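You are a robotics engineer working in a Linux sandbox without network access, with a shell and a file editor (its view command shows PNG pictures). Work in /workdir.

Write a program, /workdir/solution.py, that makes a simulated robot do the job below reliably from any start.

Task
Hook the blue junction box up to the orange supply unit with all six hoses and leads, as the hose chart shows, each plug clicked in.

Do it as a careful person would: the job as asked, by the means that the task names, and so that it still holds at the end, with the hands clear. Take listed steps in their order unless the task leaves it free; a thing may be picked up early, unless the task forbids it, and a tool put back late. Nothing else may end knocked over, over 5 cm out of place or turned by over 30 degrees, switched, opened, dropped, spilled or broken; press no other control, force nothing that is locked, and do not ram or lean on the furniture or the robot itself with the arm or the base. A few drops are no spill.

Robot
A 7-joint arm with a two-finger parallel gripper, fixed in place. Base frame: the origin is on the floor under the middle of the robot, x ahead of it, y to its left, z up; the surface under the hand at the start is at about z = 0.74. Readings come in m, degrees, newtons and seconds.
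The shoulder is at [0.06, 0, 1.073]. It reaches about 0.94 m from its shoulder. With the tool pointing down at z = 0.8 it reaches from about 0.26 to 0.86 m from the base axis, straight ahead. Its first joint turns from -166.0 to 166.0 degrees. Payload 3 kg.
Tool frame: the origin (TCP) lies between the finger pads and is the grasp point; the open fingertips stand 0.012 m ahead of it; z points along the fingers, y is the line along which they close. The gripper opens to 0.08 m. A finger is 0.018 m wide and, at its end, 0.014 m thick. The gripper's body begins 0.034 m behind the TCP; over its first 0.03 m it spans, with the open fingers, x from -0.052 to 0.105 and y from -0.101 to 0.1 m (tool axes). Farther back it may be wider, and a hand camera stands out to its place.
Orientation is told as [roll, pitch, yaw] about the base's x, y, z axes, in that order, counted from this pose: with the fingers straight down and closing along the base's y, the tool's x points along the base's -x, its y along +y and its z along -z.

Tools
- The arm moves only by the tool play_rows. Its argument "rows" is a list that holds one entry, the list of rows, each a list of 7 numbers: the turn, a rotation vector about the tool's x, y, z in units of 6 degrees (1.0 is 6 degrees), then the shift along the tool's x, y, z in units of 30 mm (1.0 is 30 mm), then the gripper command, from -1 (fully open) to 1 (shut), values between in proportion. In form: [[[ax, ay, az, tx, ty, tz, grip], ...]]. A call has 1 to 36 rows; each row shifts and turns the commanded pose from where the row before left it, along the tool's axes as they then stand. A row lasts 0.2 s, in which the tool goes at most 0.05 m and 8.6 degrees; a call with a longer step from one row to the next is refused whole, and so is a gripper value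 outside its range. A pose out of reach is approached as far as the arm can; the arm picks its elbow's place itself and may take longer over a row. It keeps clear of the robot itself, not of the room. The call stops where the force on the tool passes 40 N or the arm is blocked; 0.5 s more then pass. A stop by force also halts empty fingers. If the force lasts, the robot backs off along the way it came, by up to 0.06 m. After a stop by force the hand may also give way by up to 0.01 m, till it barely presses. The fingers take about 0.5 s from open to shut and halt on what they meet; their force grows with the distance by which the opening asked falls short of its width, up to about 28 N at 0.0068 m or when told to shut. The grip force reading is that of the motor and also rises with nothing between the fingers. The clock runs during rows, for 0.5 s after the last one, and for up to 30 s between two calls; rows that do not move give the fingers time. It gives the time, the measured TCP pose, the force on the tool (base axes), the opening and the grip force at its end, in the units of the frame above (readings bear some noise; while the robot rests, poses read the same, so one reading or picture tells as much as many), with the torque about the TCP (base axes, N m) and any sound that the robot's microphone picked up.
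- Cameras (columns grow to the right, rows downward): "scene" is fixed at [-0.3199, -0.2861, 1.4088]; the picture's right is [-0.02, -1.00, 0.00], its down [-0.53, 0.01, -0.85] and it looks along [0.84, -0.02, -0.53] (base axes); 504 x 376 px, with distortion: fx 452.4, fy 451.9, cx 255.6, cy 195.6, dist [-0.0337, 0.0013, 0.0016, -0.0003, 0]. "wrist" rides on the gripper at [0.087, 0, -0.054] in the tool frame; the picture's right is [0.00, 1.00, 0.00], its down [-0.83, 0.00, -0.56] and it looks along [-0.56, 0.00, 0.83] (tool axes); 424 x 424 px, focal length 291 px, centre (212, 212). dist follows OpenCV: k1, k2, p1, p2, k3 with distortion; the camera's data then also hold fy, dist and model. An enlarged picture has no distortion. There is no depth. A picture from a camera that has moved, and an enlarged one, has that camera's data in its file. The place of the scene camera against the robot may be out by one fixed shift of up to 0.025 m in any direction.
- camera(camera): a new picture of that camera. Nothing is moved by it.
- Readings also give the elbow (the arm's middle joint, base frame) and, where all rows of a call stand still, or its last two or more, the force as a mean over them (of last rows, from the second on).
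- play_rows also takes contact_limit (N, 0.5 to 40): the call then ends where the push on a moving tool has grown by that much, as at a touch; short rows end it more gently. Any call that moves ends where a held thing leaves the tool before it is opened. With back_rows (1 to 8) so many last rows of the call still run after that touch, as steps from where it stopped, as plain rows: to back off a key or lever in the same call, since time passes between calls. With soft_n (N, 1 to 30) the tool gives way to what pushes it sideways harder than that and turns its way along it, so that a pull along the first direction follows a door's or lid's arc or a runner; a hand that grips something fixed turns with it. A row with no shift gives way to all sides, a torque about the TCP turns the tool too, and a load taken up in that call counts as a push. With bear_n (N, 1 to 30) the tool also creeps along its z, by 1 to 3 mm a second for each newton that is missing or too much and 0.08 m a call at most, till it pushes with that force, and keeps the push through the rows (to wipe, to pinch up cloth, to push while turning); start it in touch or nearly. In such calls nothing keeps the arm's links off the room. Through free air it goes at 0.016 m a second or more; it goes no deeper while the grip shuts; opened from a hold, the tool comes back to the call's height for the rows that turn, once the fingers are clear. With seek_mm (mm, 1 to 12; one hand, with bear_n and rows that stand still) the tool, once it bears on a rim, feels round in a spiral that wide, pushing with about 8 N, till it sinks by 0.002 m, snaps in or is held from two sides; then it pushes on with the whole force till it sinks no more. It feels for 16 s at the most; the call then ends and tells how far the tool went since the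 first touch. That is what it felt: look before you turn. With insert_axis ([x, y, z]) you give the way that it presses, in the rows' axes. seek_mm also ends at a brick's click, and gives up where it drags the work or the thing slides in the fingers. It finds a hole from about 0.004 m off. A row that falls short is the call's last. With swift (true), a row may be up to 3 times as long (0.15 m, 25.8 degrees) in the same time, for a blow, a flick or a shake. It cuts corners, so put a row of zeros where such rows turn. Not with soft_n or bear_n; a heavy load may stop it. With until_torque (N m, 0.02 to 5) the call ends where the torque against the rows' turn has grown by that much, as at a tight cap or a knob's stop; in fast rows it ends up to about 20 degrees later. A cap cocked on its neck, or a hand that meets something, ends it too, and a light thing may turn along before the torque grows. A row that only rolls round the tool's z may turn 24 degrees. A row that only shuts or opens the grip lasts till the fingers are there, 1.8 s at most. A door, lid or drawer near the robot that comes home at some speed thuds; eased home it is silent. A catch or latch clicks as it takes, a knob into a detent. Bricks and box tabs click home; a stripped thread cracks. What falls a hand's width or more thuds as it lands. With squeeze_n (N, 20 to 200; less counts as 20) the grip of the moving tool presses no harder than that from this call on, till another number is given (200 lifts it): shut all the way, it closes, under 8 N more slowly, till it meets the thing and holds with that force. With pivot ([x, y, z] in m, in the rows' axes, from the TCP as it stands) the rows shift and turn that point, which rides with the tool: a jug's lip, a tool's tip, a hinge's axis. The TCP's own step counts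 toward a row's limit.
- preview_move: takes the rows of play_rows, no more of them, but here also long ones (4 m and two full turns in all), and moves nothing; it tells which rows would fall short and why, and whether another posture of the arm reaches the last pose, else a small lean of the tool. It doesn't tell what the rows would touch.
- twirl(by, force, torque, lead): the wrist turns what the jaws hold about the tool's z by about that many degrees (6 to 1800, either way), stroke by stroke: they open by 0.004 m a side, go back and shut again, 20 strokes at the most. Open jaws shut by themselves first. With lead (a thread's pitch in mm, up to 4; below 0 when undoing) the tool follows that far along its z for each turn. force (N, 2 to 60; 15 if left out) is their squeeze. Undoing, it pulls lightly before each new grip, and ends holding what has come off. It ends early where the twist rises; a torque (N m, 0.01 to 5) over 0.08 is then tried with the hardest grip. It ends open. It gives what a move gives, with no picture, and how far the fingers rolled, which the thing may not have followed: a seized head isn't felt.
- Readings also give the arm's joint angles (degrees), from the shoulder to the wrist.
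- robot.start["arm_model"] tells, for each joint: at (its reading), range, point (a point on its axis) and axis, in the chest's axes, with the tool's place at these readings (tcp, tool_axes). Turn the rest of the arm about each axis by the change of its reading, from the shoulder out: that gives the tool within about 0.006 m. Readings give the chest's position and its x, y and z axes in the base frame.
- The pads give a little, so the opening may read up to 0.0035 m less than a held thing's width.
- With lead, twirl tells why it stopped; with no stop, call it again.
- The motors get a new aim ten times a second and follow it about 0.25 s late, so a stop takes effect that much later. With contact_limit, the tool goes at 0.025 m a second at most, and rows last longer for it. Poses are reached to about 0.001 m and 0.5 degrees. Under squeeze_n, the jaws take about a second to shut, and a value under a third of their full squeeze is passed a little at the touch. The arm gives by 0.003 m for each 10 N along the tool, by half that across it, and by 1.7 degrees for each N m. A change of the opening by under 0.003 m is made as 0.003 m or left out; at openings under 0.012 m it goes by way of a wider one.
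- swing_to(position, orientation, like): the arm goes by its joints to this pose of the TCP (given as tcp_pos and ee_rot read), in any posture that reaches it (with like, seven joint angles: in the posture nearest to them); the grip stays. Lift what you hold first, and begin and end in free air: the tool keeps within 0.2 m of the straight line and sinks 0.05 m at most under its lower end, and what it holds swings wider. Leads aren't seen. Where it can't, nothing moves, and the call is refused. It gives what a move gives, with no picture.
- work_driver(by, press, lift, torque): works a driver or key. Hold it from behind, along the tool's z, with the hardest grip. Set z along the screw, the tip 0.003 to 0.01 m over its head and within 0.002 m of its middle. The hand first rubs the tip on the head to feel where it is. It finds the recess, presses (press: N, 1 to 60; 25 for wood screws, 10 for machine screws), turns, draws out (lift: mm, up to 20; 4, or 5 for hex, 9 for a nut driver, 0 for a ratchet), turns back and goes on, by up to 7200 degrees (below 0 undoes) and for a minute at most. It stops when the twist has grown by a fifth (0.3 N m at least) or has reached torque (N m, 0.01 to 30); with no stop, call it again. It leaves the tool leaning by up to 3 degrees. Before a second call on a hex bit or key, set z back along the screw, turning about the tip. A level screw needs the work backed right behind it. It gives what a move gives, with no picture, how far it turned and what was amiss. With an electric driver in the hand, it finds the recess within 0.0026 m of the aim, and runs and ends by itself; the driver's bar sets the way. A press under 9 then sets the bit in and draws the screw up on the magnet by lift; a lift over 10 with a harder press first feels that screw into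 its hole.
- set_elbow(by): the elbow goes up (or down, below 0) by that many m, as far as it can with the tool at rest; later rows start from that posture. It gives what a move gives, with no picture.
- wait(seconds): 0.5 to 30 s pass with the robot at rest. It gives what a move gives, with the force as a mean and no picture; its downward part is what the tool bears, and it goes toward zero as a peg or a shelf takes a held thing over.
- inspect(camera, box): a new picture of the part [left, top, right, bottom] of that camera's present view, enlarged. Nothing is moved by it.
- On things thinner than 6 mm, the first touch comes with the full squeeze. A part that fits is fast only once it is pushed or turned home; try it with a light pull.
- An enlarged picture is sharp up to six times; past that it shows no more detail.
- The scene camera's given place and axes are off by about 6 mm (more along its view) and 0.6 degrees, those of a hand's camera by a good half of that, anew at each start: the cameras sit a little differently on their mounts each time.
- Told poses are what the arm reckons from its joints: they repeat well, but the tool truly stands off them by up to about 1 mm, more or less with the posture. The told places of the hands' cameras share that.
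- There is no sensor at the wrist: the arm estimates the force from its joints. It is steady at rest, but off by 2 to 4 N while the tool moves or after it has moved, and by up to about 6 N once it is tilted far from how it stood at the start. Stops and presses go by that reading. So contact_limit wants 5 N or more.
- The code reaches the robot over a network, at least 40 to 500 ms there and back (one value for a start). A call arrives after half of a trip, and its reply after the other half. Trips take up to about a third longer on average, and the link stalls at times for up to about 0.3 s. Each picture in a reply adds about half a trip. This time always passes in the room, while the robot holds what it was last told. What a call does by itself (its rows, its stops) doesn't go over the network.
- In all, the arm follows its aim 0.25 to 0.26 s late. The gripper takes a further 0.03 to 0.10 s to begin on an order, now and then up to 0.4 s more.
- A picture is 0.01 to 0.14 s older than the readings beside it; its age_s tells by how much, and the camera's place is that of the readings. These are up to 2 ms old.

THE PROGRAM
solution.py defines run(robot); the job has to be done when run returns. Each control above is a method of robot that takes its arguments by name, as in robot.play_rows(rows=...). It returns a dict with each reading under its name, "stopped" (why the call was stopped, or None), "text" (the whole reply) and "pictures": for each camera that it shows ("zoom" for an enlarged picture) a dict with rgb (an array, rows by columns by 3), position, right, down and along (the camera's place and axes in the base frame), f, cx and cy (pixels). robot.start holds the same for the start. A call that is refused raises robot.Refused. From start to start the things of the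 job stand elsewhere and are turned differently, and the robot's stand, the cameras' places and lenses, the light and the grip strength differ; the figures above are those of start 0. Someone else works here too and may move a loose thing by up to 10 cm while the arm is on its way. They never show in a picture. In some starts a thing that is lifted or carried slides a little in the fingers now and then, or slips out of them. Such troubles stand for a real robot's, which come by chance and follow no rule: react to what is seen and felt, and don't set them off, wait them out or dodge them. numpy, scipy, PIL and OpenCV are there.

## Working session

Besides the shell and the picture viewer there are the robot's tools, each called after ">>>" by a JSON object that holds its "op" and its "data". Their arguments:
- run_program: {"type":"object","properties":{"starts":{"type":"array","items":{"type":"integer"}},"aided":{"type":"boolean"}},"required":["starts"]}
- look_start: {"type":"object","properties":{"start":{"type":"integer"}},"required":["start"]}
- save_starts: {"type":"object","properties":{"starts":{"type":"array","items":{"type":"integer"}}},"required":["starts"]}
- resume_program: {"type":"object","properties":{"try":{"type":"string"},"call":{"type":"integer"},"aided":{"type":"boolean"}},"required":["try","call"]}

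Start 0 reads:
time_s: 0.0
tcp_pos: [0.4245, -0.1921, 1.0732]
ee_rot: [0.0, -0.1, -0.1]
contact_force: [0.0, 0.0, 0.0]
ft_torque: [0.0, 0.0, 0.0]
finger_gap: 0.08
grasp_force: 0.1
joint angles: [-9.1, -24.9, -17.4, 142.8, -8.2, 61.2, -20.9]
elbow: [-0.005, -0.015, 1.3929]
chest position: [-0.0001, 0.0002, 1.0728]
chest axes: [[1.0, -0.0002, 0.0], [0.0002, 1.0, 0.0], [0.0, 0.0, 1.0]]
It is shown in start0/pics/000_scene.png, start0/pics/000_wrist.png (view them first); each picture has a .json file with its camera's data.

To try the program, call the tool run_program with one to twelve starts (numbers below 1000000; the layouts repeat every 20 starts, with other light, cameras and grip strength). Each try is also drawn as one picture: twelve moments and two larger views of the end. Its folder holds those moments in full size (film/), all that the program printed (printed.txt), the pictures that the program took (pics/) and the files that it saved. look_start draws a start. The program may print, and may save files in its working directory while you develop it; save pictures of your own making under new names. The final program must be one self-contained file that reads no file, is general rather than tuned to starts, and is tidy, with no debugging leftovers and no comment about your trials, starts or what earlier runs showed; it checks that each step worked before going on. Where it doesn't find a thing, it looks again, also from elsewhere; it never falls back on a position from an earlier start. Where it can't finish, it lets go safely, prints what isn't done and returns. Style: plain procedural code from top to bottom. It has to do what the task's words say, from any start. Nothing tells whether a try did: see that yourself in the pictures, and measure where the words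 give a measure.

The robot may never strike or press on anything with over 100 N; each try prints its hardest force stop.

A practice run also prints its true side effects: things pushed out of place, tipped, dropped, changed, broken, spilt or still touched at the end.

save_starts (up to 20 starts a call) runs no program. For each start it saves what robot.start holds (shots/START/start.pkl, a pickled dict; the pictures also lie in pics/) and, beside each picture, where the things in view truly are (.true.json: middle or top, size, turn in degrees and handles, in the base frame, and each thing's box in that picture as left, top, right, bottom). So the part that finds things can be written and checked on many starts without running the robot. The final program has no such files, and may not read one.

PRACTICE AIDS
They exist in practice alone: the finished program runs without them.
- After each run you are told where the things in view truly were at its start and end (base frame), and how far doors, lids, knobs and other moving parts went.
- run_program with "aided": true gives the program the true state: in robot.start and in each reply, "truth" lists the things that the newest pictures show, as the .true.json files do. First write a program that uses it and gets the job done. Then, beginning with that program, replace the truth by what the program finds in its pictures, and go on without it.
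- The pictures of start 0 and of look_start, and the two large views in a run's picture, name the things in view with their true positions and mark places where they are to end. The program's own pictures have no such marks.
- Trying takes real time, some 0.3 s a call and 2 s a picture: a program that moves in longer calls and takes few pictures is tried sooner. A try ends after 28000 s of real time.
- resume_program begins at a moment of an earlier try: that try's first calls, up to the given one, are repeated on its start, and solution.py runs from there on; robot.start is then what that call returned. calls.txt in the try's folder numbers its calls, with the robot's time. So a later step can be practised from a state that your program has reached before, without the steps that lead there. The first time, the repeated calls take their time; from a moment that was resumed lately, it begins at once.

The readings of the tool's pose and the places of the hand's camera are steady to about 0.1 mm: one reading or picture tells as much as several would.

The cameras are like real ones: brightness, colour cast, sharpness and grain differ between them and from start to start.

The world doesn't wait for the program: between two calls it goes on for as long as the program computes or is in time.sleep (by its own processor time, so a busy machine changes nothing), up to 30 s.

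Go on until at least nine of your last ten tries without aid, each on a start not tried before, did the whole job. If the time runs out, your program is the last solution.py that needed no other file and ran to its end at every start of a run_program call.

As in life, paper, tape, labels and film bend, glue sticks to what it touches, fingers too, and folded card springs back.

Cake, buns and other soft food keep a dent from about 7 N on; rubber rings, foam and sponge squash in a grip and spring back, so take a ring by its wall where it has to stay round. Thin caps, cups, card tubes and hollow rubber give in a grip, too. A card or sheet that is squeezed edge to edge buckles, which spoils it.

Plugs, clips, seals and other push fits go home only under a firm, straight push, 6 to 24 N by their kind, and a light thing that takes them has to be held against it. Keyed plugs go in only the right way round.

```bash
cd /workdir; ls -laR . | head -50; cat start0/pics/*.json; nproc; free -g; python3 -c "import numpy, scipy, cv2, PIL, sys; print(sys.version, numpy.__version__, scipy.__version__, cv2.__version__, PIL.__version__)"; pip list 2>/dev/null
```

```text
.:
total 16
drwxr-xr-x  4 agent agent 4096 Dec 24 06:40 .
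drwxr-xr-x 22 root  root  4096 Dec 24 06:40 ..
drwxr-xr-x  2 agent agent 4096 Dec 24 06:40 pics
drwxr-xr-x  3 agent agent 4096 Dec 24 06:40 start0

./pics:
total 8
drwxr-xr-x 2 agent agent 4096 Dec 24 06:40 .
drwxr-xr-x 4 agent agent 4096 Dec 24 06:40 ..

./start0:
total 12
drwxr-xr-x 3 agent agent 4096 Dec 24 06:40 .
drwxr-xr-x 4 agent agent 4096 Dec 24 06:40 ..
drwxr-xr-x 2 agent agent 4096 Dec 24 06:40 pics

./start0/pics:
total 560
drwxr-xr-x 2 agent agent   4096 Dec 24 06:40 .
drwxr-xr-x 3 agent agent   4096 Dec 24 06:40 ..
-rw-r--r-- 1 agent agent    280 Jan  1  1970 000_scene.json
-rw-r--r-- 1 agent agent 276891 Jan  1  1970 000_scene.png
-rw-r--r-- 1 agent agent    195 Jan  1  1970 000_wrist.json
-rw-r--r-- 1 agent agent 274606 Jan  1  1970 000_wrist.png
{"position": [-0.3199, -0.2861, 1.4088], "right": [-0.0216, -0.9998, 0.0], "down": [-0.5345, 0.0116, -0.8451], "along": [0.8449, -0.0183, -0.5346], "f": 452.4, "cx": 255.6, "cy": 195.6, "fy": 451.9, "dist": [-0.0337, 0.0013, 0.0016, -0.0003, 0], "model": "radial", "age_s": 0.034}{"position": [0.3375, -0.192, 1.1266], "right": [0.0009, 1.0, 0.0007], "down": [0.8254, -0.0011, 0.5645], "along": [0.5645, 0.0002, -0.8254], "f": 291.3, "cx": 212.0, "cy": 212.0, "age_s": 0.021}2
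               total        used        free      shared  buff/cache   available
Mem:               3           0           3           0           0           3
Swap:              0           0           0
3.13.15 (main, Aug  5 2026, 12:25:43) [GCC 15.3.0] 2.3.5 1.16.1 4.12.0 12.3.0
```

View /workdir/start0/pics/000_scene.png

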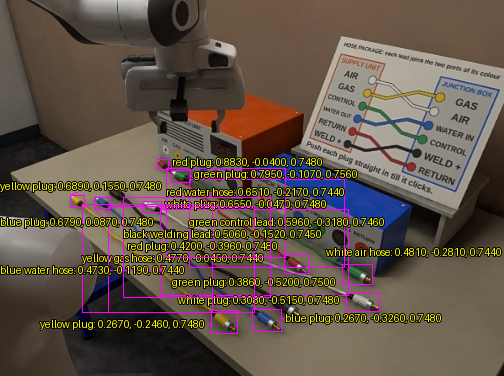

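View /workdir/start0/pics/000_wrist.png

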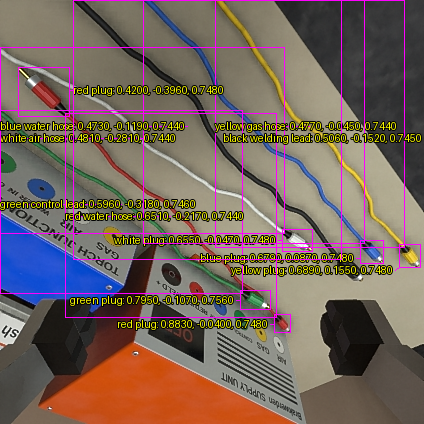

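>>> {"op": "save_starts", "data": {"starts": [0,1,2,3,4,5,6,7,8,9,10,11,12,13,14,15,16,17,18,19]}}

```text
shots/0: start.pkl, pics/000_scene.true.json, pics/000_wrist.true.json
shots/1: start.pkl, pics/000_scene.true.json, pics/000_wrist.true.json
shots/2: start.pkl, pics/000_scene.true.json, pics/000_wrist.true.json
shots/3: start.pkl, pics/000_scene.true.json, pics/000_wrist.true.json
shots/4: start.pkl, pics/000_scene.true.json, pics/000_wrist.true.json
shots/5: start.pkl, pics/000_scene.true.json, pics/000_wrist.true.json
shots/6: start.pkl, pics/000_scene.true.json, pics/000_wrist.true.json
shots/7: start.pkl, pics/000_scene.true.json, pics/000_wrist.true.json
shots/8: start.pkl, pics/000_scene.true.json, pics/000_wrist.true.json
shots/9: start.pkl, pics/000_scene.true.json, pics/000_wrist.true.json
shots/10: start.pkl, pics/000_scene.true.json, pics/000_wrist.true.json
shots/11: start.pkl, pics/000_scene.true.json, pics/000_wrist.true.json
shots/12: start.pkl, pics/000_scene.true.json, pics/000_wrist.true.json
shots/13: start.pkl, pics/000_scene.true.json, pics/000_wrist.true.json
shots/14: start.pkl, pics/000_scene.true.json, pics/000_wrist.true.json
shots/15: start.pkl, pics/000_scene.true.json, pics/000_wrist.true.json
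shots/16: start.pkl, pics/000_scene.true.json, pics/000_wrist.true.json
shots/17: start.pkl, pics/000_scene.true.json, pics/000_wrist.true.json
shots/18: start.pkl, pics/000_scene.true.json, pics/000_wrist.true.json
shots/19: start.pkl, pics/000_scene.true.json, pics/000_wrist.true.json
```

```bash
cd /workdir; ls -R shots/0; cat shots/0/pics/000_scene.true.json; echo; cat shots/0/pics/000_wrist.true.json; python3 -c "
import pickle
d=pickle.load(open('shots/0/start.pkl','rb'))
for k,v in d.items():
    if k=='pictures':
        for c,p in v.items():
            print(c,{a:(b if a!='rgb' else b.shape) for a,b in p.items()})
    else: print(k,repr(v))
"
```

```text
shots/0:
pics
start.pkl

shots/0/pics:
000_scene.json
000_scene.png
000_scene.true.json
000_wrist.json
000_wrist.png
000_wrist.true.json
{"time_s": 0.0, "things": [{"name": "white air hose", "centre": [0.481, -0.281, 0.744], "corners": [[0.636, -0.072, 0.748], [0.326, -0.49, 0.748], [0.326, -0.49, 0.748], [0.636, -0.072, 0.748]], "top_z": 0.748, "box": [160, 209, 348, 295]}, {"name": "white plug", "centre": [0.655, -0.047, 0.748], "size": [0.018, 0.018, 0.066], "yaw": -37.0, "tilt": 90, "foot_top_z": [0.737, 0.76], "box": [142, 201, 161, 212]}, {"name": "white plug", "centre": [0.308, -0.515, 0.748], "size": [0.018, 0.018, 0.066], "yaw": -37.0, "tilt": 90, "foot_top_z": [0.737, 0.76], "box": [346, 293, 379, 311]}, {"name": "yellow gas hose", "centre": [0.477, -0.045, 0.744], "corners": [[0.666, 0.134, 0.748], [0.289, -0.224, 0.748], [0.289, -0.224, 0.748], [0.666, 0.134, 0.748]], "top_z": 0.748, "box": [82, 204, 212, 312]}, {"name": "yellow plug", "centre": [0.689, 0.155, 0.748], "size": [0.018, 0.018, 0.066], "yaw": -46.0, "tilt": 90, "foot_top_z": [0.737, 0.76], "box": [70, 195, 84, 207]}, {"name": "yellow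 plug", "centre": [0.267, -0.246, 0.748], "size": [0.018, 0.018, 0.066], "yaw": -46.0, "tilt": 90, "foot_top_z": [0.737, 0.76], "box": [211, 310, 237, 333]}, {"name": "green control lead", "centre": [0.596, -0.318, 0.746], "corners": [[0.776, -0.132, 0.755], [0.408, -0.497, 0.75], [0.408, -0.497, 0.75], [0.776, -0.132, 0.755]], "top_z": 0.755, "box": [189, 179, 344, 267]}, {"name": "green plug", "centre": [0.795, -0.107, 0.756], "size": [0.022, 0.022, 0.068], "yaw": -32.0, "tilt": 92, "foot_top_z": [0.74, 0.771], "box": [171, 170, 190, 182]}, {"name": "green plug", "centre": [0.386, -0.52, 0.75], "size": [0.022, 0.022, 0.068], "yaw": -45.0, "tilt": 90, "foot_top_z": [0.736, 0.765], "box": [342, 264, 372, 284]}, {"name": "blue water hose", "centre": [0.473, -0.119, 0.744], "corners": [[0.657, 0.064, 0.748], [0.289, -0.303, 0.748], [0.289, -0.303, 0.748], [0.657, 0.064, 0.748]], "top_z": 0.748, "box": [108, 206, 254, 312]}, {"name": "blue plug", "centre": [0.679, 0.087, 0.748], "size": [0.018, 0.018, 0.067], "yaw": -45.0, "tilt": 90, "foot_top_z": [0.737, 0.76], "box": [94, 197, 110, 208]}, {"name": "blue plug", "centre": [0.267, -0.326, 0.748], "size": [0.018, 0.018, 0.067], "yaw": -45.0, "tilt": 90, "foot_top_z": [0.737, 0.76], "box": [252, 309, 281, 331]}, {"name": "red water hose", "centre": [0.651, -0.217, 0.744], "corners": [[0.445, -0.377, 0.748], [0.445, -0.377, 0.748], [0.857, -0.058, 0.748], [0.857, -0.058, 0.748]], "top_z": 0.748, "box": [166, 168, 285, 257]}, {"name": "red plug", "centre": [0.883, -0.04, 0.748], "size": [0.018, 0.018, 0.067], "yaw": -56.0, "tilt": 90, "foot_top_z": [0.737, 0.76], "box": [157, 159, 168, 169]}, {"name": "red plug", "centre": [0.42, -0.396, 0.748], "size": [0.018, 0.018, 0.067], "yaw": -52.0, "tilt": 90, "foot_top_z": [0.737, 0.76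], "box": [284, 255, 308, 273]}, {"name": "black welding lead", "centre": [0.506, -0.152, 0.745], "corners": [[0.69, 0.031, 0.752], [0.322, -0.337, 0.752], [0.322, -0.337, 0.752], [0.69, 0.031, 0.752]], "top_z": 0.752, "box": [123, 197, 270, 297]}]}
{"time_s": 0.0, "things": [{"name": "white air hose", "centre": [0.481, -0.281, 0.744], "corners": [[0.636, -0.072, 0.748], [0.326, -0.49, 0.748], [0.326, -0.49, 0.748], [0.636, -0.072, 0.748]], "top_z": 0.748, "box": [0, 47, 284, 233]}, {"name": "white plug", "centre": [0.655, -0.047, 0.748], "size": [0.018, 0.018, 0.066], "yaw": -37.0, "tilt": 90, "foot_top_z": [0.737, 0.76], "box": [282, 229, 312, 251]}, {"name": "white plug", "centre": [0.308, -0.515, 0.748], "size": [0.018, 0.018, 0.066], "yaw": -37.0, "tilt": 90, "foot_top_z": [0.737, 0.76]}, {"name": "yellow gas hose", "centre": [0.477, -0.045, 0.744], "corners": [[0.666, 0.134, 0.748], [0.289, -0.224, 0.748], [0.289, -0.224, 0.748], [0.666, 0.134, 0.748]], "top_z": 0.748, "box": [215, 0, 404, 247]}, {"name": "yellow plug", "centre": [0.689, 0.155, 0.748], "size": [0.018, 0.018, 0.066], "yaw": -46.0, "tilt": 90, "foot_top_z": [0.737, 0.76], "box": [399, 244, 420, 267]}, {"name": "yellow plug", "centre": [0.267, -0.246, 0.748], "size": [0.018, 0.018, 0.066], "yaw": -46.0, "tilt": 90, "foot_top_z": [0.737, 0.76]}, {"name": "green control lead", "centre": [0.596, -0.318, 0.746], "corners": [[0.776, -0.132, 0.755], [0.408, -0.497, 0.75], [0.408, -0.497, 0.75], [0.776, -0.132, 0.755]], "top_z": 0.755, "box": [0, 110, 242, 293]}, {"name": "green plug", "centre": [0.795, -0.107, 0.756], "size": [0.022, 0.022, 0.068], "yaw": -32.0, "tilt": 92, "foot_top_z": [0.74, 0.771], "box": [240, 290, 270, 309]}, {"name": "green plug", "centre": [0.386, -0.52, 0.75], "size": [0.022, 0.022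, 0.068], "yaw": -45.0, "tilt": 90, "foot_top_z": [0.736, 0.765]}, {"name": "blue water hose", "centre": [0.473, -0.119, 0.744], "corners": [[0.657, 0.064, 0.748], [0.289, -0.303, 0.748], [0.289, -0.303, 0.748], [0.657, 0.064, 0.748]], "top_z": 0.748, "box": [143, 0, 364, 243]}, {"name": "blue plug", "centre": [0.679, 0.087, 0.748], "size": [0.018, 0.018, 0.067], "yaw": -45.0, "tilt": 90, "foot_top_z": [0.737, 0.76], "box": [360, 240, 383, 263]}, {"name": "blue plug", "centre": [0.267, -0.326, 0.748], "size": [0.018, 0.018, 0.067], "yaw": -45.0, "tilt": 90, "foot_top_z": [0.737, 0.76]}, {"name": "red water hose", "centre": [0.651, -0.217, 0.744], "corners": [[0.445, -0.377, 0.748], [0.445, -0.377, 0.748], [0.857, -0.058, 0.748], [0.857, -0.058, 0.748]], "top_z": 0.748, "box": [65, 113, 276, 317]}, {"name": "red plug", "centre": [0.883, -0.04, 0.748], "size": [0.018, 0.018, 0.067], "yaw": -56.0, "tilt": 90, "foot_top_z": [0.737, 0.76], "box": [274, 314, 290, 332]}, {"name": "red plug", "centre": [0.42, -0.396, 0.748], "size": [0.018, 0.018, 0.067], "yaw": -52.0, "tilt": 90, "foot_top_z": [0.737, 0.76], "box": [18, 67, 69, 116]}, {"name": "black welding lead", "centre": [0.506, -0.152, 0.745], "corners": [[0.69, 0.031, 0.752], [0.322, -0.337, 0.752], [0.322, -0.337, 0.752], [0.69, 0.031, 0.752]], "top_z": 0.752, "box": [73, 0, 341, 259]}]}stopped None
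text 'time_s: 0.0\ntcp_pos: [0.4245, -0.1921, 1.0732]\nee_rot: [0.0, -0.1, -0.1]\ncontact_force: [0.0, 0.0, 0.0]\nft_torque: [0.0, 0.0, 0.0]\nfinger_gap: 0.08\ngrasp_force: 0.1\njoint angles: [-9.1, -24.9, -17.4, 142.8, -8.2, 61.2, -20.9]\nelbow: [-0.005, -0.015, 1.3929]\nchest position: [-0.0001, 0.0002, 1.0728]\nchest axes: [[1.0, -0.0002, 0.0], [0.0002, 1.0, 0.0], [0.0, 0.0, 1.0]]'
time_s 0.0
tcp_pos [0.4245, -0.1921, 1.0732]
ee_rot [0.0, -0.1, -0.1]
contact_force [0.0, 0.0, 0.0]
ft_torque [0.0, 0.0, 0.0]
finger_gap 0.08
grasp_force 0.1
joint angles [-9.1, -24.9, -17.4, 142.8, -8.2, 61.2, -20.9]
elbow [-0.005, -0.015, 1.3929]
chest position [-0.0001, 0.0002, 1.0728]
chest axes [[1.0, -0.0002, 0.0], [0.0002, 1.0, 0.0], [0.0, 0.0, 1.0]]
scene {'position': array([-0.3199, -0.2861,  1.4088]), 'right': array([-0.0216, -0.9998,  0.    ]), 'down': array([-0.5345,  0.0116, -0.8451]), 'along': array([ 0.8449, -0.0183, -0.5346]), 'f': 452.4, 'cx': 255.6, 'cy': 195.6, 'fy': 451.9, 'dist': array([-0.0337,  0.0013,  0.0016, -0.0003,  0.    ]), 'model': 'radial', 'age_s': 0.034, 'rgb': (376, 504, 3)}
wrist {'position': array([ 0.3375, -0.192 ,  1.1266]), 'right': array([9.e-04, 1.e+00, 7.e-04]), 'down': array([ 0.8254, -0.0011,  0.5645]), 'along': array([ 5.645e-01,  2.000e-04, -8.254e-01]), 'f': 291.3, 'cx': 212.0, 'cy': 212.0, 'age_s': 0.021, 'rgb': (424, 424, 3)}
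arm_model {'at': [-9.13, -24.85, -17.39, 142.81, -8.17, 61.2, -20.95], 'range': [[-164.0, 164.0], [-99.0, 99.0], [-164.0, 164.0], [6.0, 174.0], [-164.0, 164.0], [-33.0, 179.0], [-209.0, 119.0]], 'point': [[0.06, 0.0, 0.0], [0.06, 0.0, 0.0], [-0.0711, 0.0211, 0.2867], [-0.0045, -0.0146, 0.3198], [0.3422, -0.1605, 0.2069], [0.3422, -0.1605, 0.2069], [0.4245, -0.1921, 0.1001]], 'axis': [[0.0, 0.0, 1.0], [0.1587, 0.9873, 0.0], [-0.4149, 0.0667, 0.9074], [0.4193, 0.8991, 0.1256], [0.8186, -0.3146, -0.4804], [0.3593, 0.9332, 0.0011], [0.0018, 0.0004, -1.0]], 'slides': [False, False, False, False, False, False, False], 'tcp': [0.4247, -0.1921, 0.0001], 'tool_axes': [[-1.0, 0.0019, -0.0018], [0.0019, 1.0, 0.0004], [0.0018, 0.0004, -1.0]]}
```

```bash
cd /workdir; mkdir -p v; python3 -c "
import pickle, numpy as np, cv2
for part in range(0,20,6):
    ims=[]
    for s in range(part,min(part+6,20)):
        d=pickle.load(open(f'shots/{s}/start.pkl','rb'))
        im=d['pictures']['scene']['rgb'][:,:,::-1].copy()
        print(s, im.shape, d['tcp_pos'], d['ee_rot'], d['pictures']['scene']['position'], d['pictures']['wrist']['rgb'].shape, d['pictures']['wrist']['f'])
        im=cv2.resize(im,(630,470),interpolation=cv2.INTER_CUBIC)
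        cv2.putText(im,str(s),(5,25),0,0.8,(0,255,255),2)
        ims.append(im)
    while len(ims)<6: ims.append(ims[0]*0)
    cv2.imwrite(f'v/scenes{part}.png',np.vstack([np.hstack(ims[:3]),np.hstack(ims[3:])]))
"
```

```text
0 (376, 504, 3) [0.4245, -0.1921, 1.0732] [0.0, -0.1, -0.1] [-0.3199 -0.2861  1.4088] (424, 424, 3) 291.3
1 (376, 504, 3) [0.478, 0.1822, 1.1429] [0.0, 0.0, 0.1] [-0.0566 -0.5713  1.1318] (424, 424, 3) 291.3
2 (376, 504, 3) [0.3061, 0.4686, 1.0854] [0.0, 0.0, 0.0] [ 0.2851 -0.3087  1.7071] (424, 424, 3) 291.3
3 (376, 504, 3) [0.4202, 0.1983, 1.145] [0.0, 0.0, 0.0] [ 0.008  -0.6605  1.1346] (424, 424, 3) 291.3
4 (376, 504, 3) [0.4515, -0.2709, 1.0796] [0.1, 0.0, 0.0] [-0.1838 -0.4201  1.6246] (424, 424, 3) 291.3
5 (376, 504, 3) [0.4423, -0.1888, 1.1151] [0.0, 0.0, 0.0] [0.2475 0.6673 1.6137] (424, 424, 3) 291.3
6 (376, 504, 3) [0.2784, 0.2545, 1.144] [0.0, 0.0, 0.0] [ 0.1064 -0.6442  1.1709] (424, 424, 3) 291.3
7 (376, 504, 3) [0.505, -0.1136, 1.0666] [0.0, 0.0, 0.0] [0.068  0.8239 1.5277] (424, 424, 3) 291.3
8 (376, 504, 3) [0.3904, -0.0078, 1.0925] [0.0, 0.0, 0.1] [ 0.0881 -0.6967  1.1323] (424, 424, 3) 291.3
9 (376, 504, 3) [0.4503, 0.0203, 1.0807] [0.0, 0.0, 0.0] [-1.4000e-03  1.1608e+00  1.6379e+00] (424, 424, 3) 291.3
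10 (376, 504, 3) [0.3909, 0.1351, 1.1391] [-0.2, 0.0, 0.1] [-0.264  -0.4101  1.9561] (424, 424, 3) 291.3
11 (376, 504, 3) [0.4138, 0.2509, 1.0721] [0.0, 0.1, 0.0] [ 0.0379 -0.6221  1.104 ] (424, 424, 3) 291.3
12 (376, 504, 3) [0.428, 0.324, 1.1297] [0.0, 0.0, 0.0] [-0.0412 -0.6013  1.113 ] (424, 424, 3) 291.3
13 (376, 504, 3) [0.3917, 0.3634, 1.0723] [0.0, 0.0, 0.0] [ 0.4845 -0.3517  1.4967] (424, 424, 3) 291.3
14 (376, 504, 3) [0.4978, 0.0003, 1.0889] [0.0, 0.1, -0.1] [0.0111 0.6792 1.532 ] (424, 424, 3) 291.3
15 (376, 504, 3) [0.4345, 0.2103, 1.0847] [0.0, 0.0, 0.0] [ 0.1146 -0.7388  1.2553] (424, 424, 3) 291.3
16 (376, 504, 3) [0.4994, -0.0295, 1.0902] [0.0, 0.0, 0.0] [0.3205 0.6143 1.6534] (424, 424, 3) 291.3
17 (376, 504, 3) [0.4694, 0.0825, 1.0608] [0.0, 0.0, 0.0] [-0.0124 -0.6302  1.1672] (424, 424, 3) 291.3
18 (376, 504, 3) [0.1901, 0.4402, 1.0831] [0.0, 0.0, 0.1] [ 0.3646 -0.3151  1.601 ] (424, 424, 3) 291.3
19 (376, 504, 3) [0.317, 0.3937, 1.0775] [0.0, 0.0, 0.0] [ 0.2636 -0.4751  1.5512] (424, 424, 3) 291.3
```

View /workdir/v/scenes0.png

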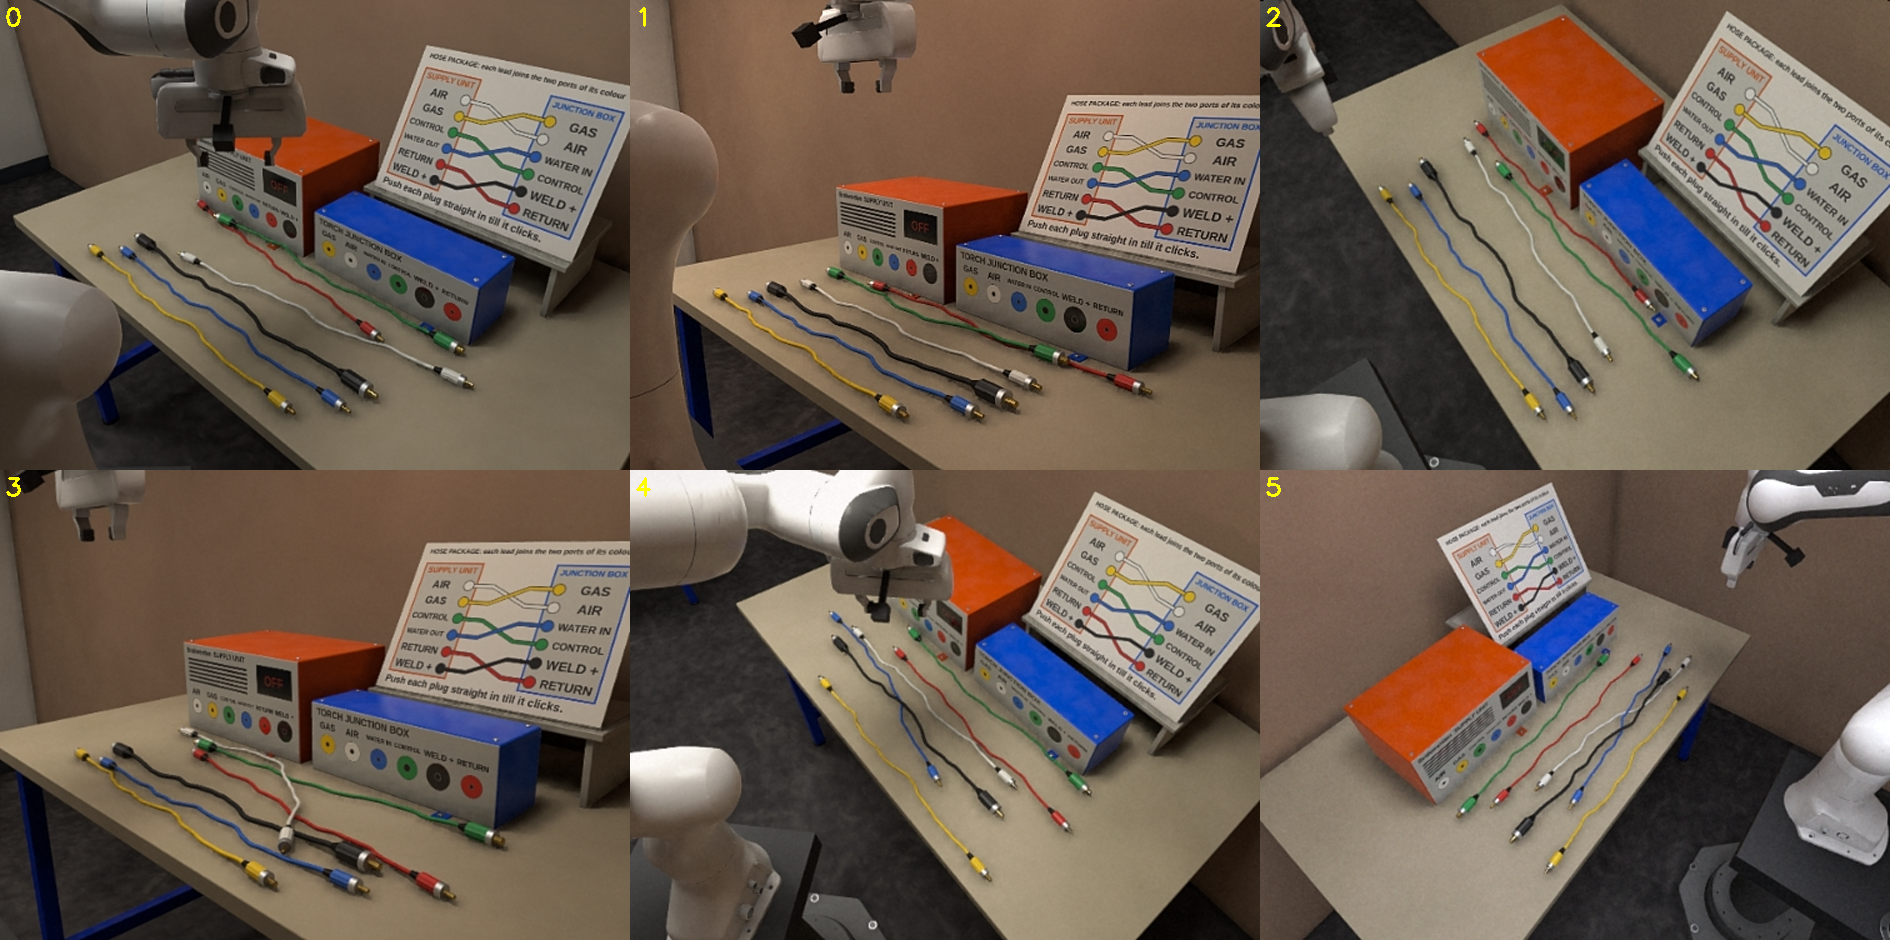

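View /workdir/v/scenes6.png

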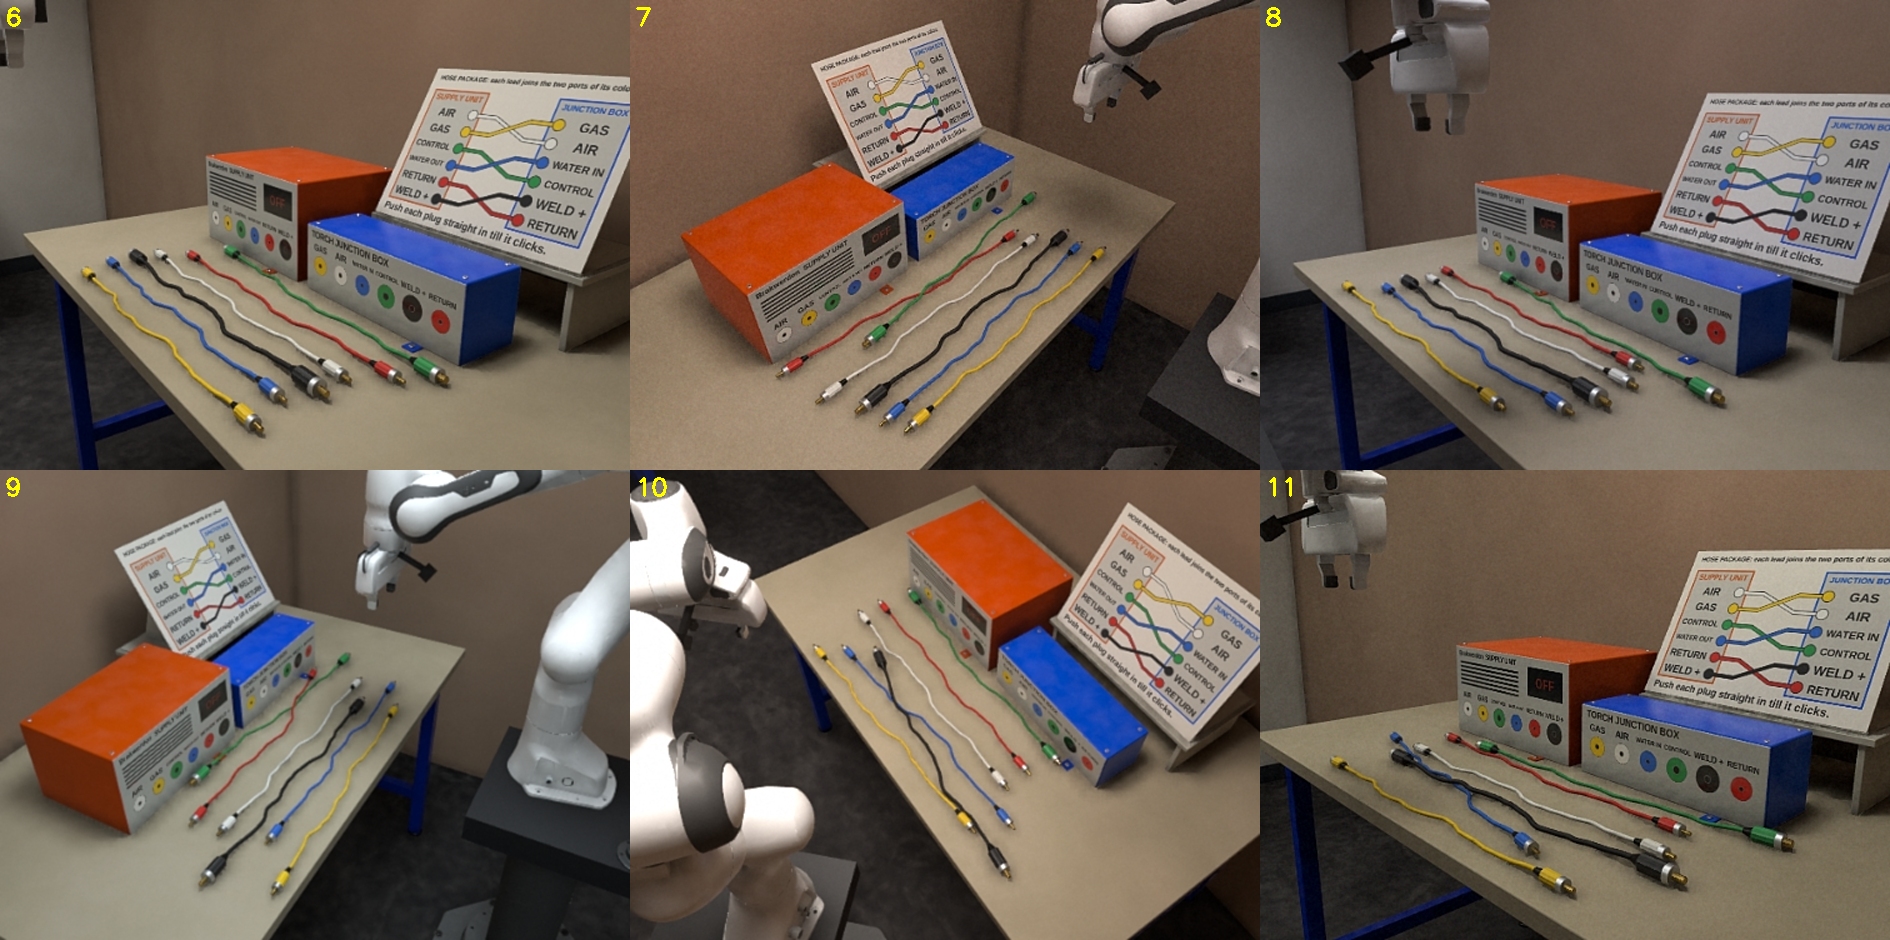

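View /workdir/v/scenes12.png

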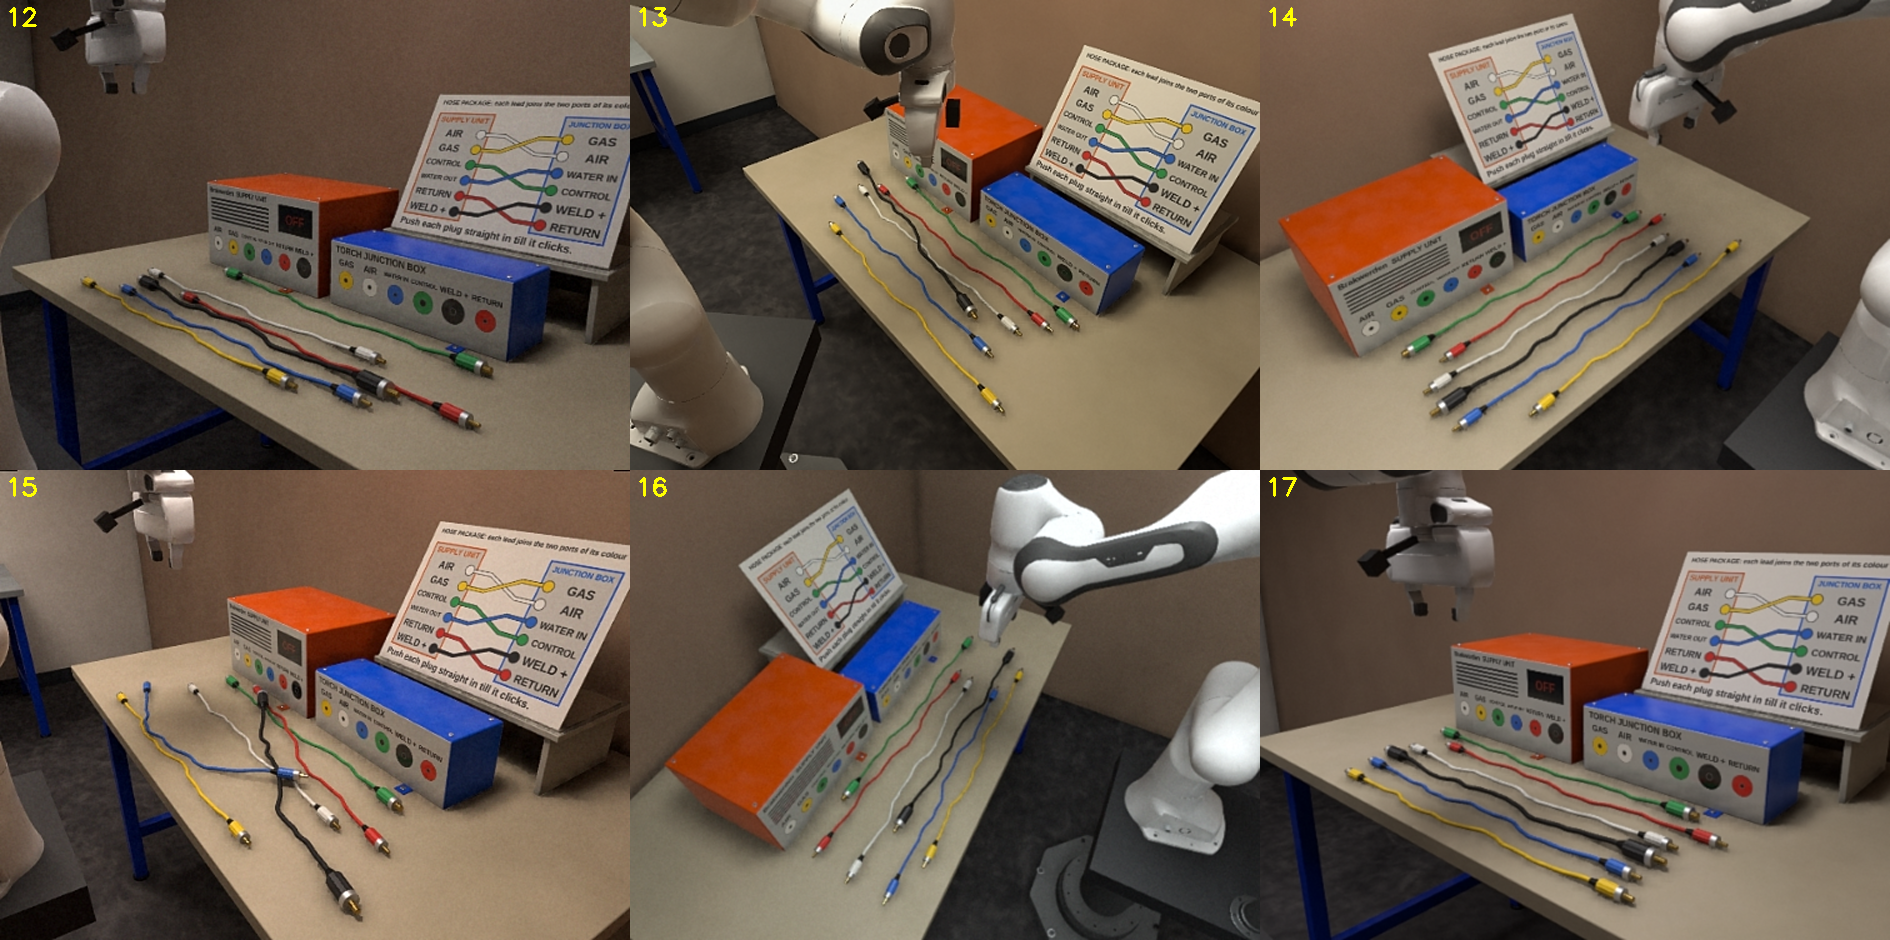

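```bash
cd /workdir; python3 -c "
import json, numpy as np
for s in range(20):
    th={}
    for c in ['scene','wrist']:
        for t in json.load(open(f'shots/{s}/pics/000_{c}.true.json'))['things']:
            th[(t['name'],tuple(t['centre']))]=t
    print('start',s, sorted(set(k[0] for k in th if 'plug' not in k[0] and 'hose' not in k[0] and 'lead' not in k[0])))
    for k,t in sorted(th.items()):
        if 'plug' in k[0]: print('   ',t['name'],t['centre'],t['size'],t['yaw'],t['tilt'], 'r=%.2f'%np.hypot(t['centre'][0]-0.06,t['centre'][1]))
" | head -150
```

```text
start 0 []
    blue plug [0.267, -0.326, 0.748] [0.018, 0.018, 0.067] -45.0 90 r=0.39
    blue plug [0.679, 0.087, 0.748] [0.018, 0.018, 0.067] -45.0 90 r=0.63
    green plug [0.386, -0.52, 0.75] [0.022, 0.022, 0.068] -45.0 90 r=0.61
    green plug [0.795, -0.107, 0.756] [0.022, 0.022, 0.068] -32.0 92 r=0.74
    red plug [0.42, -0.396, 0.748] [0.018, 0.018, 0.067] -52.0 90 r=0.54
    red plug [0.883, -0.04, 0.748] [0.018, 0.018, 0.067] -56.0 90 r=0.82
    white plug [0.308, -0.515, 0.748] [0.018, 0.018, 0.066] -37.0 90 r=0.57
    white plug [0.655, -0.047, 0.748] [0.018, 0.018, 0.066] -37.0 90 r=0.60
    yellow plug [0.267, -0.246, 0.748] [0.018, 0.018, 0.066] -46.0 90 r=0.32
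    yellow plug [0.689, 0.155, 0.748] [0.018, 0.018, 0.066] -46.0 90 r=0.65
start 1 []
    blue plug [0.419, -0.092, 0.748] [0.018, 0.018, 0.067] 0.0 90 r=0.37
    blue plug [0.419, 0.492, 0.748] [0.018, 0.018, 0.067] 0.0 90 r=0.61
    green plug [0.615, -0.07, 0.751] [0.022, 0.022, 0.068] 1.0 88 r=0.56
    green plug [0.615, 0.511, 0.75] [0.022, 0.022, 0.068] 0.0 90 r=0.75
    red plug [0.621, -0.202, 0.748] [0.018, 0.018, 0.067] 0.0 90 r=0.60
    red plug [0.632, 0.378, 0.748] [0.018, 0.018, 0.067] 6.0 90 r=0.69
    white plug [0.527, -0.094, 0.748] [0.018, 0.018, 0.066] -1.0 90 r=0.48
    white plug [0.534, 0.488, 0.748] [0.018, 0.018, 0.066] -1.0 90 r=0.68
    yellow plug [0.354, -0.028, 0.748] [0.018, 0.018, 0.066] -2.0 90 r=0.30
    yellow plug [0.375, 0.554, 0.748] [0.018, 0.018, 0.066] -2.0 90 r=0.64
start 2 []
    blue plug [0.414, -0.073, 0.748] [0.018, 0.018, 0.067] 0.0 90 r=0.36
    blue plug [0.414, 0.51, 0.748] [0.018, 0.018, 0.067] 0.0 90 r=0.62
    green plug [0.604, 0.442, 0.75] [0.022, 0.022, 0.068] 1.0 90 r=0.70
    green plug [0.629, -0.142, 0.75] [0.022, 0.022, 0.068] 6.0 90 r=0.59
    red plug [0.629, 0.588, 0.748] [0.018, 0.018, 0.067] 0.0 90 r=0.82
    red plug [0.656, 0.006, 0.748] [0.018, 0.018, 0.067] 2.0 90 r=0.60
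    white plug [0.53, -0.027, 0.748] [0.018, 0.018, 0.066] -5.0 90 r=0.47
    white plug [0.578, 0.553, 0.748] [0.018, 0.018, 0.066] -5.0 90 r=0.76
    yellow plug [0.356, 0.54, 0.748] [0.018, 0.018, 0.066] 1.0 90 r=0.62
    yellow plug [0.368, -0.042, 0.748] [0.018, 0.018, 0.066] 1.0 90 r=0.31
start 3 []
    blue plug [0.466, 0.358, 0.748] [0.018, 0.018, 0.067] 0.0 90 r=0.54
    blue plug [0.469, -0.225, 0.748] [0.018, 0.018, 0.067] 3.0 90 r=0.47
    green plug [0.645, 0.307, 0.75] [0.022, 0.022, 0.068] 3.0 90 r=0.66
    green plug [0.678, -0.275, 0.75] [0.022, 0.022, 0.068] -2.0 90 r=0.68
    red plug [0.53, -0.301, 0.748] [0.018, 0.018, 0.067] -8.0 90 r=0.56
    red plug [0.609, 0.276, 0.748] [0.018, 0.018, 0.067] -8.0 90 r=0.61
    white plug [0.489, -0.098, 0.75] [0.018, 0.018, 0.066] -57.0 86 r=0.44
    white plug [0.674, 0.412, 0.748] [0.018, 0.018, 0.066] 4.0 90 r=0.74
    yellow plug [0.411, -0.139, 0.748] [0.018, 0.018, 0.066] -4.0 90 r=0.38
    yellow plug [0.456, 0.441, 0.748] [0.018, 0.018, 0.066] -4.0 90 r=0.59
start 4 []
    blue plug [0.317, -0.348, 0.748] [0.018, 0.018, 0.067] -57.0 90 r=0.43
    blue plug [0.787, -0.01, 0.748] [0.018, 0.018, 0.067] -42.0 90 r=0.73
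    green plug [0.327, -0.653, 0.75] [0.022, 0.022, 0.068] -47.0 89 r=0.71
    green plug [0.74, -0.241, 0.75] [0.022, 0.022, 0.068] -52.0 90 r=0.72
    red plug [0.238, -0.612, 0.748] [0.018, 0.018, 0.067] -47.0 90 r=0.64
    red plug [0.664, -0.214, 0.748] [0.018, 0.018, 0.067] -47.0 90 r=0.64
    white plug [0.324, -0.502, 0.748] [0.018, 0.018, 0.066] -44.0 90 r=0.57
    white plug [0.732, -0.087, 0.748] [0.018, 0.018, 0.066] -46.0 90 r=0.68
    yellow plug [0.128, -0.457, 0.748] [0.018, 0.018, 0.066] -45.0 90 r=0.46
    yellow plug [0.542, -0.048, 0.748] [0.018, 0.018, 0.066] -45.0 90 r=0.48
start 5 []
    blue plug [0.518, 0.315, 0.748] [0.018, 0.018, 0.067] 8.0 90 r=0.56
    blue plug [0.6, -0.261, 0.748] [0.018, 0.018, 0.067] 9.0 90 r=0.60
    green plug [0.704, 0.482, 0.75] [0.022, 0.022, 0.068] 3.0 90 r=0.80
    green plug [0.735, -0.101, 0.75] [0.022, 0.022, 0.068] 3.0 90 r=0.68
    red plug [0.653, -0.163, 0.748] [0.018, 0.018, 0.067] -1.0 90 r=0.61
    red plug [0.659, 0.42, 0.748] [0.018, 0.018, 0.067] -1.0 90 r=0.73
    white plug [0.528, -0.247, 0.748] [0.018, 0.018, 0.066] 1.0 90 r=0.53
    white plug [0.607, 0.325, 0.748] [0.018, 0.018, 0.066] 0.0 90 r=0.64
    yellow plug [0.466, 0.458, 0.748] [0.018, 0.018, 0.066] 1.0 90 r=0.61
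    yellow plug [0.476, -0.124, 0.748] [0.018, 0.018, 0.066] 1.0 90 r=0.43
start 6 []
    blue plug [0.466, 0.501, 0.748] [0.018, 0.018, 0.067] 0.0 90 r=0.64
    blue plug [0.469, -0.082, 0.748] [0.018, 0.018, 0.067] 0.0 90 r=0.42
    green plug [0.664, -0.165, 0.75] [0.022, 0.022, 0.068] -3.0 90 r=0.63
    green plug [0.69, 0.419, 0.75] [0.022, 0.022, 0.068] -3.0 90 r=0.76
    red plug [0.615, 0.448, 0.748] [0.018, 0.018, 0.067] 0.0 90 r=0.71
    red plug [0.617, -0.135, 0.748] [0.018, 0.018, 0.067] 0.0 90 r=0.57
    white plug [0.563, -0.091, 0.748] [0.018, 0.018, 0.066] 0.0 90 r=0.51
    white plug [0.563, 0.491, 0.748] [0.018, 0.018, 0.066] 0.0 90 r=0.70
    yellow plug [0.408, 0.466, 0.748] [0.018, 0.018, 0.066] 1.0 90 r=0.58
    yellow plug [0.414, -0.116, 0.748] [0.018, 0.018, 0.066] 1.0 90 r=0.37
start 7 []
    blue plug [0.469, -0.042, 0.748] [0.018, 0.018, 0.067] 0.0 90 r=0.41
    blue plug [0.469, 0.542, 0.748] [0.018, 0.018, 0.067] 0.0 90 r=0.68
    green plug [0.62, 0.449, 0.75] [0.022, 0.022, 0.068] 3.0 90 r=0.72
    green plug [0.668, -0.133, 0.75] [0.022, 0.022, 0.068] 3.0 90 r=0.62
    red plug [0.612, 0.024, 0.748] [0.018, 0.018, 0.067] -3.0 90 r=0.55
    red plug [0.681, 0.603, 0.748] [0.018, 0.018, 0.067] -5.0 90 r=0.87
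    white plug [0.565, 0.005, 0.748] [0.018, 0.018, 0.066] -2.0 90 r=0.51
    white plug [0.583, 0.587, 0.748] [0.018, 0.018, 0.066] -2.0 90 r=0.79
    yellow plug [0.417, -0.06, 0.748] [0.018, 0.018, 0.066] -1.0 90 r=0.36
    yellow plug [0.429, 0.522, 0.748] [0.018, 0.018, 0.066] -1.0 90 r=0.64
start 8 []
    blue plug [0.469, -0.141, 0.748] [0.018, 0.018, 0.067] 0.0 90 r=0.43
    blue plug [0.469, 0.442, 0.748] [0.018, 0.018, 0.067] 0.0 90 r=0.60
    green plug [0.638, -0.232, 0.75] [0.022, 0.022, 0.068] -5.0 90 r=0.62
    green plug [0.691, 0.35, 0.75] [0.022, 0.022, 0.068] -5.0 90 r=0.72
    red plug [0.616, 0.481, 0.748] [0.018, 0.018, 0.067] 1.0 90 r=0.74
    red plug [0.622, -0.102, 0.748] [0.018, 0.018, 0.067] 1.0 90 r=0.57
    white plug [0.566, 0.444, 0.748] [0.018, 0.018, 0.066] 1.0 90 r=0.67
    white plug [0.577, -0.138, 0.748] [0.018, 0.018, 0.066] 1.0 90 r=0.54
    yellow plug [0.409, -0.08, 0.748] [0.018, 0.018, 0.066] 0.0 90 r=0.36
    yellow plug [0.409, 0.502, 0.748] [0.018, 0.018, 0.066] 0.0 90 r=0.61
start 9 []
    blue plug [0.471, 0.442, 0.748] [0.018, 0.018, 0.067] 1.0 90 r=0.60
    blue plug [0.476, -0.141, 0.748] [0.018, 0.018, 0.067] 0.0 90 r=0.44
    green plug [0.645, -0.209, 0.75] [0.022, 0.022, 0.068] -2.0 90 r=0.62
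    green plug [0.698, 0.372, 0.751] [0.022, 0.022, 0.068] -7.0 88 r=0.74
    red plug [0.63, 0.471, 0.748] [0.018, 0.018, 0.067] 4.0 90 r=0.74
    red plug [0.686, -0.105, 0.748] [0.018, 0.018, 0.067] 14.0 90 r=0.63
    white plug [0.563, -0.116, 0.748] [0.018, 0.018, 0.066] 0.0 90 r=0.52
    white plug [0.564, 0.466, 0.748] [0.018, 0.018, 0.066] 0.0 90 r=0.69
    yellow plug [0.4, 0.536, 0.748] [0.018, 0.018, 0.066] 3.0 90 r=0.63
    yellow plug [0.429, -0.045, 0.748] [0.018, 0.018, 0.066] 3.0 90 r=0.37
start 10 []
    blue plug [0.311, -0.41, 0.748] [0.018, 0.018, 0.067] -44.0 90 r=0.48
    blue plug [0.688, 0.033, 0.748] [0.018, 0.018, 0.067] -40.0 90 r=0.63
    green plug [0.484, -0.49, 0.75] [0.022, 0.022, 0.068] -46.0 90 r=0.65
    green plug [0.906, -0.087, 0.75] [0.022, 0.022, 0.068] -49.0 90 r=0.85
    red plug [0.445, -0.429, 0.748] [0.018, 0.018, 0.067] -45.0 90 r=0.58
    red plug [0.857, -0.016, 0.748] [0.018, 0.018, 0.067] -45.0 90 r=0.80
    white plug [0.4, -0.387, 0.748] [0.018, 0.018, 0.066] -45.0 90 r=0.52
    white plug [0.81, 0.026, 0.748] [0.018, 0.018, 0.066] -45.0 90 r=0.75
    yellow plug [0.289, -0.332, 0.748] [0.018, 0.018, 0.066] -42.0 90 r=0.40
    yellow plug [0.675, 0.104, 0.748] [0.018, 0.018, 0.066] -42.0 90 r=0.62
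start 11 []
    blue plug [0.501, -0.041, 0.748] [0.018, 0.018, 0.067] -11.0 90 r=0.44
    blue plug [0.618, 0.529, 0.748] [0.018, 0.018, 0.067] -12.0 90 r=0.77
    green plug [0.712, 0.34, 0.75] [0.022, 0.022, 0.068] 3.0 90 r=0.74
    green plug [0.74, -0.244, 0.75] [0.022, 0.022, 0.068] 7.0 90 r=0.72
    red plug [0.679, -0.134, 0.748] [0.018, 0.018, 0.067] -2.0 90 r=0.63
    red plug [0.703, 0.449, 0.748] [0.018, 0.018, 0.067] -2.0 90 r=0.78
    white plug [0.608, -0.163, 0.748] [0.018, 0.018, 0.066] -1.0 90 r=0.57
    white plug [0.615, 0.419, 0.748] [0.018, 0.018, 0.066] -1.0 90 r=0.70
    yellow plug [0.462, 0.444, 0.748] [0.018, 0.018, 0.066] 0.0 90 r=0.60
    yellow plug [0.464, -0.138, 0.748] [0.018, 0.018, 0.066] 0.0 90 r=0.43
start 12 []
    blue plug [0.469, -0.142, 0.748] [0.018, 0.018, 0.067] 0.0 90 r=0.43
    blue plug [0.469, 0.442, 0.748] [0.018, 0.018, 0.067] 0.0 90 r=0.60
    green plug [0.657, -0.199, 0.75] [0.022, 0.022, 0.068] -2.0 90 r=0.63
    green plug [0.682, 0.385, 0.75] [0.022, 0.022, 0.068] -2.0 90 r=0.73
    red plug [0.523, -0.261, 0.748] [0.018, 0.018, 0.067] -3.0 90 r=0.53
    red plug [0.531, 0.321, 0.748] [0.018, 0.018, 0.067] 0.0 90 r=0.57
    white plug [0.567, 0.504, 0.748] [0.018, 0.018, 0.066] 1.0 90 r=0.71
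    white plug [0.576, -0.078, 0.748] [0.018, 0.018, 0.066] 1.0 90 r=0.52
    yellow plug [0.434, -0.045, 0.748] [0.018, 0.018, 0.066] 0.0 90 r=0.38
    yellow plug [0.434, 0.537, 0.748] [0.018, 0.018, 0.066] 0.0 90 r=0.65
start 13 []
    blue plug [0.107, 0.607, 0.748] [0.018, 0.018, 0.067] 43.0 90 r=0.61
    blue plug [0.503, 0.179, 0.748] [0.018, 0.018, 0.067] 43.0 90 r=0.48
    green plug [0.287, 0.703, 0.75] [0.022, 0.022, 0.068] 36.0 90 r=0.74
    green plug [0.67, 0.263, 0.75] [0.022, 0.022, 0.068] 41.0 90 r=0.66
    red plug [0.214, 0.668, 0.748] [0.018, 0.018, 0.067] 43.0 90 r=0.69
    red plug [0.618, 0.248, 0.748] [0.018, 0.018, 0.067] 44.0 90 r=0.61
```

>>> {"op": "look_start", "data": {"start": 15}}

```text
time_s: 0.0
tcp_pos: [0.4345, 0.2103, 1.0847]
ee_rot: [0.0, 0.0, 0.0]
contact_force: [0.0, 0.0, 0.0]
ft_torque: [0.0, 0.0, 0.0]
finger_gap: 0.08
grasp_force: 0.0
joint angles: [28.8, -21.1, 0.4, 138.9, 0.2, 62.2, 29.1]
elbow: [0.027, -0.0173, 1.3971]
chest position: [0.0, -0.0, 1.0731]
chest axes: [[1.0, 0.0004, 0.0], [-0.0004, 1.0, 0.0], [0.0, 0.0, 1.0]]
pictures: runs/002_start15/pics/000_scene.png, runs/002_start15/pics/000_wrist.png
```

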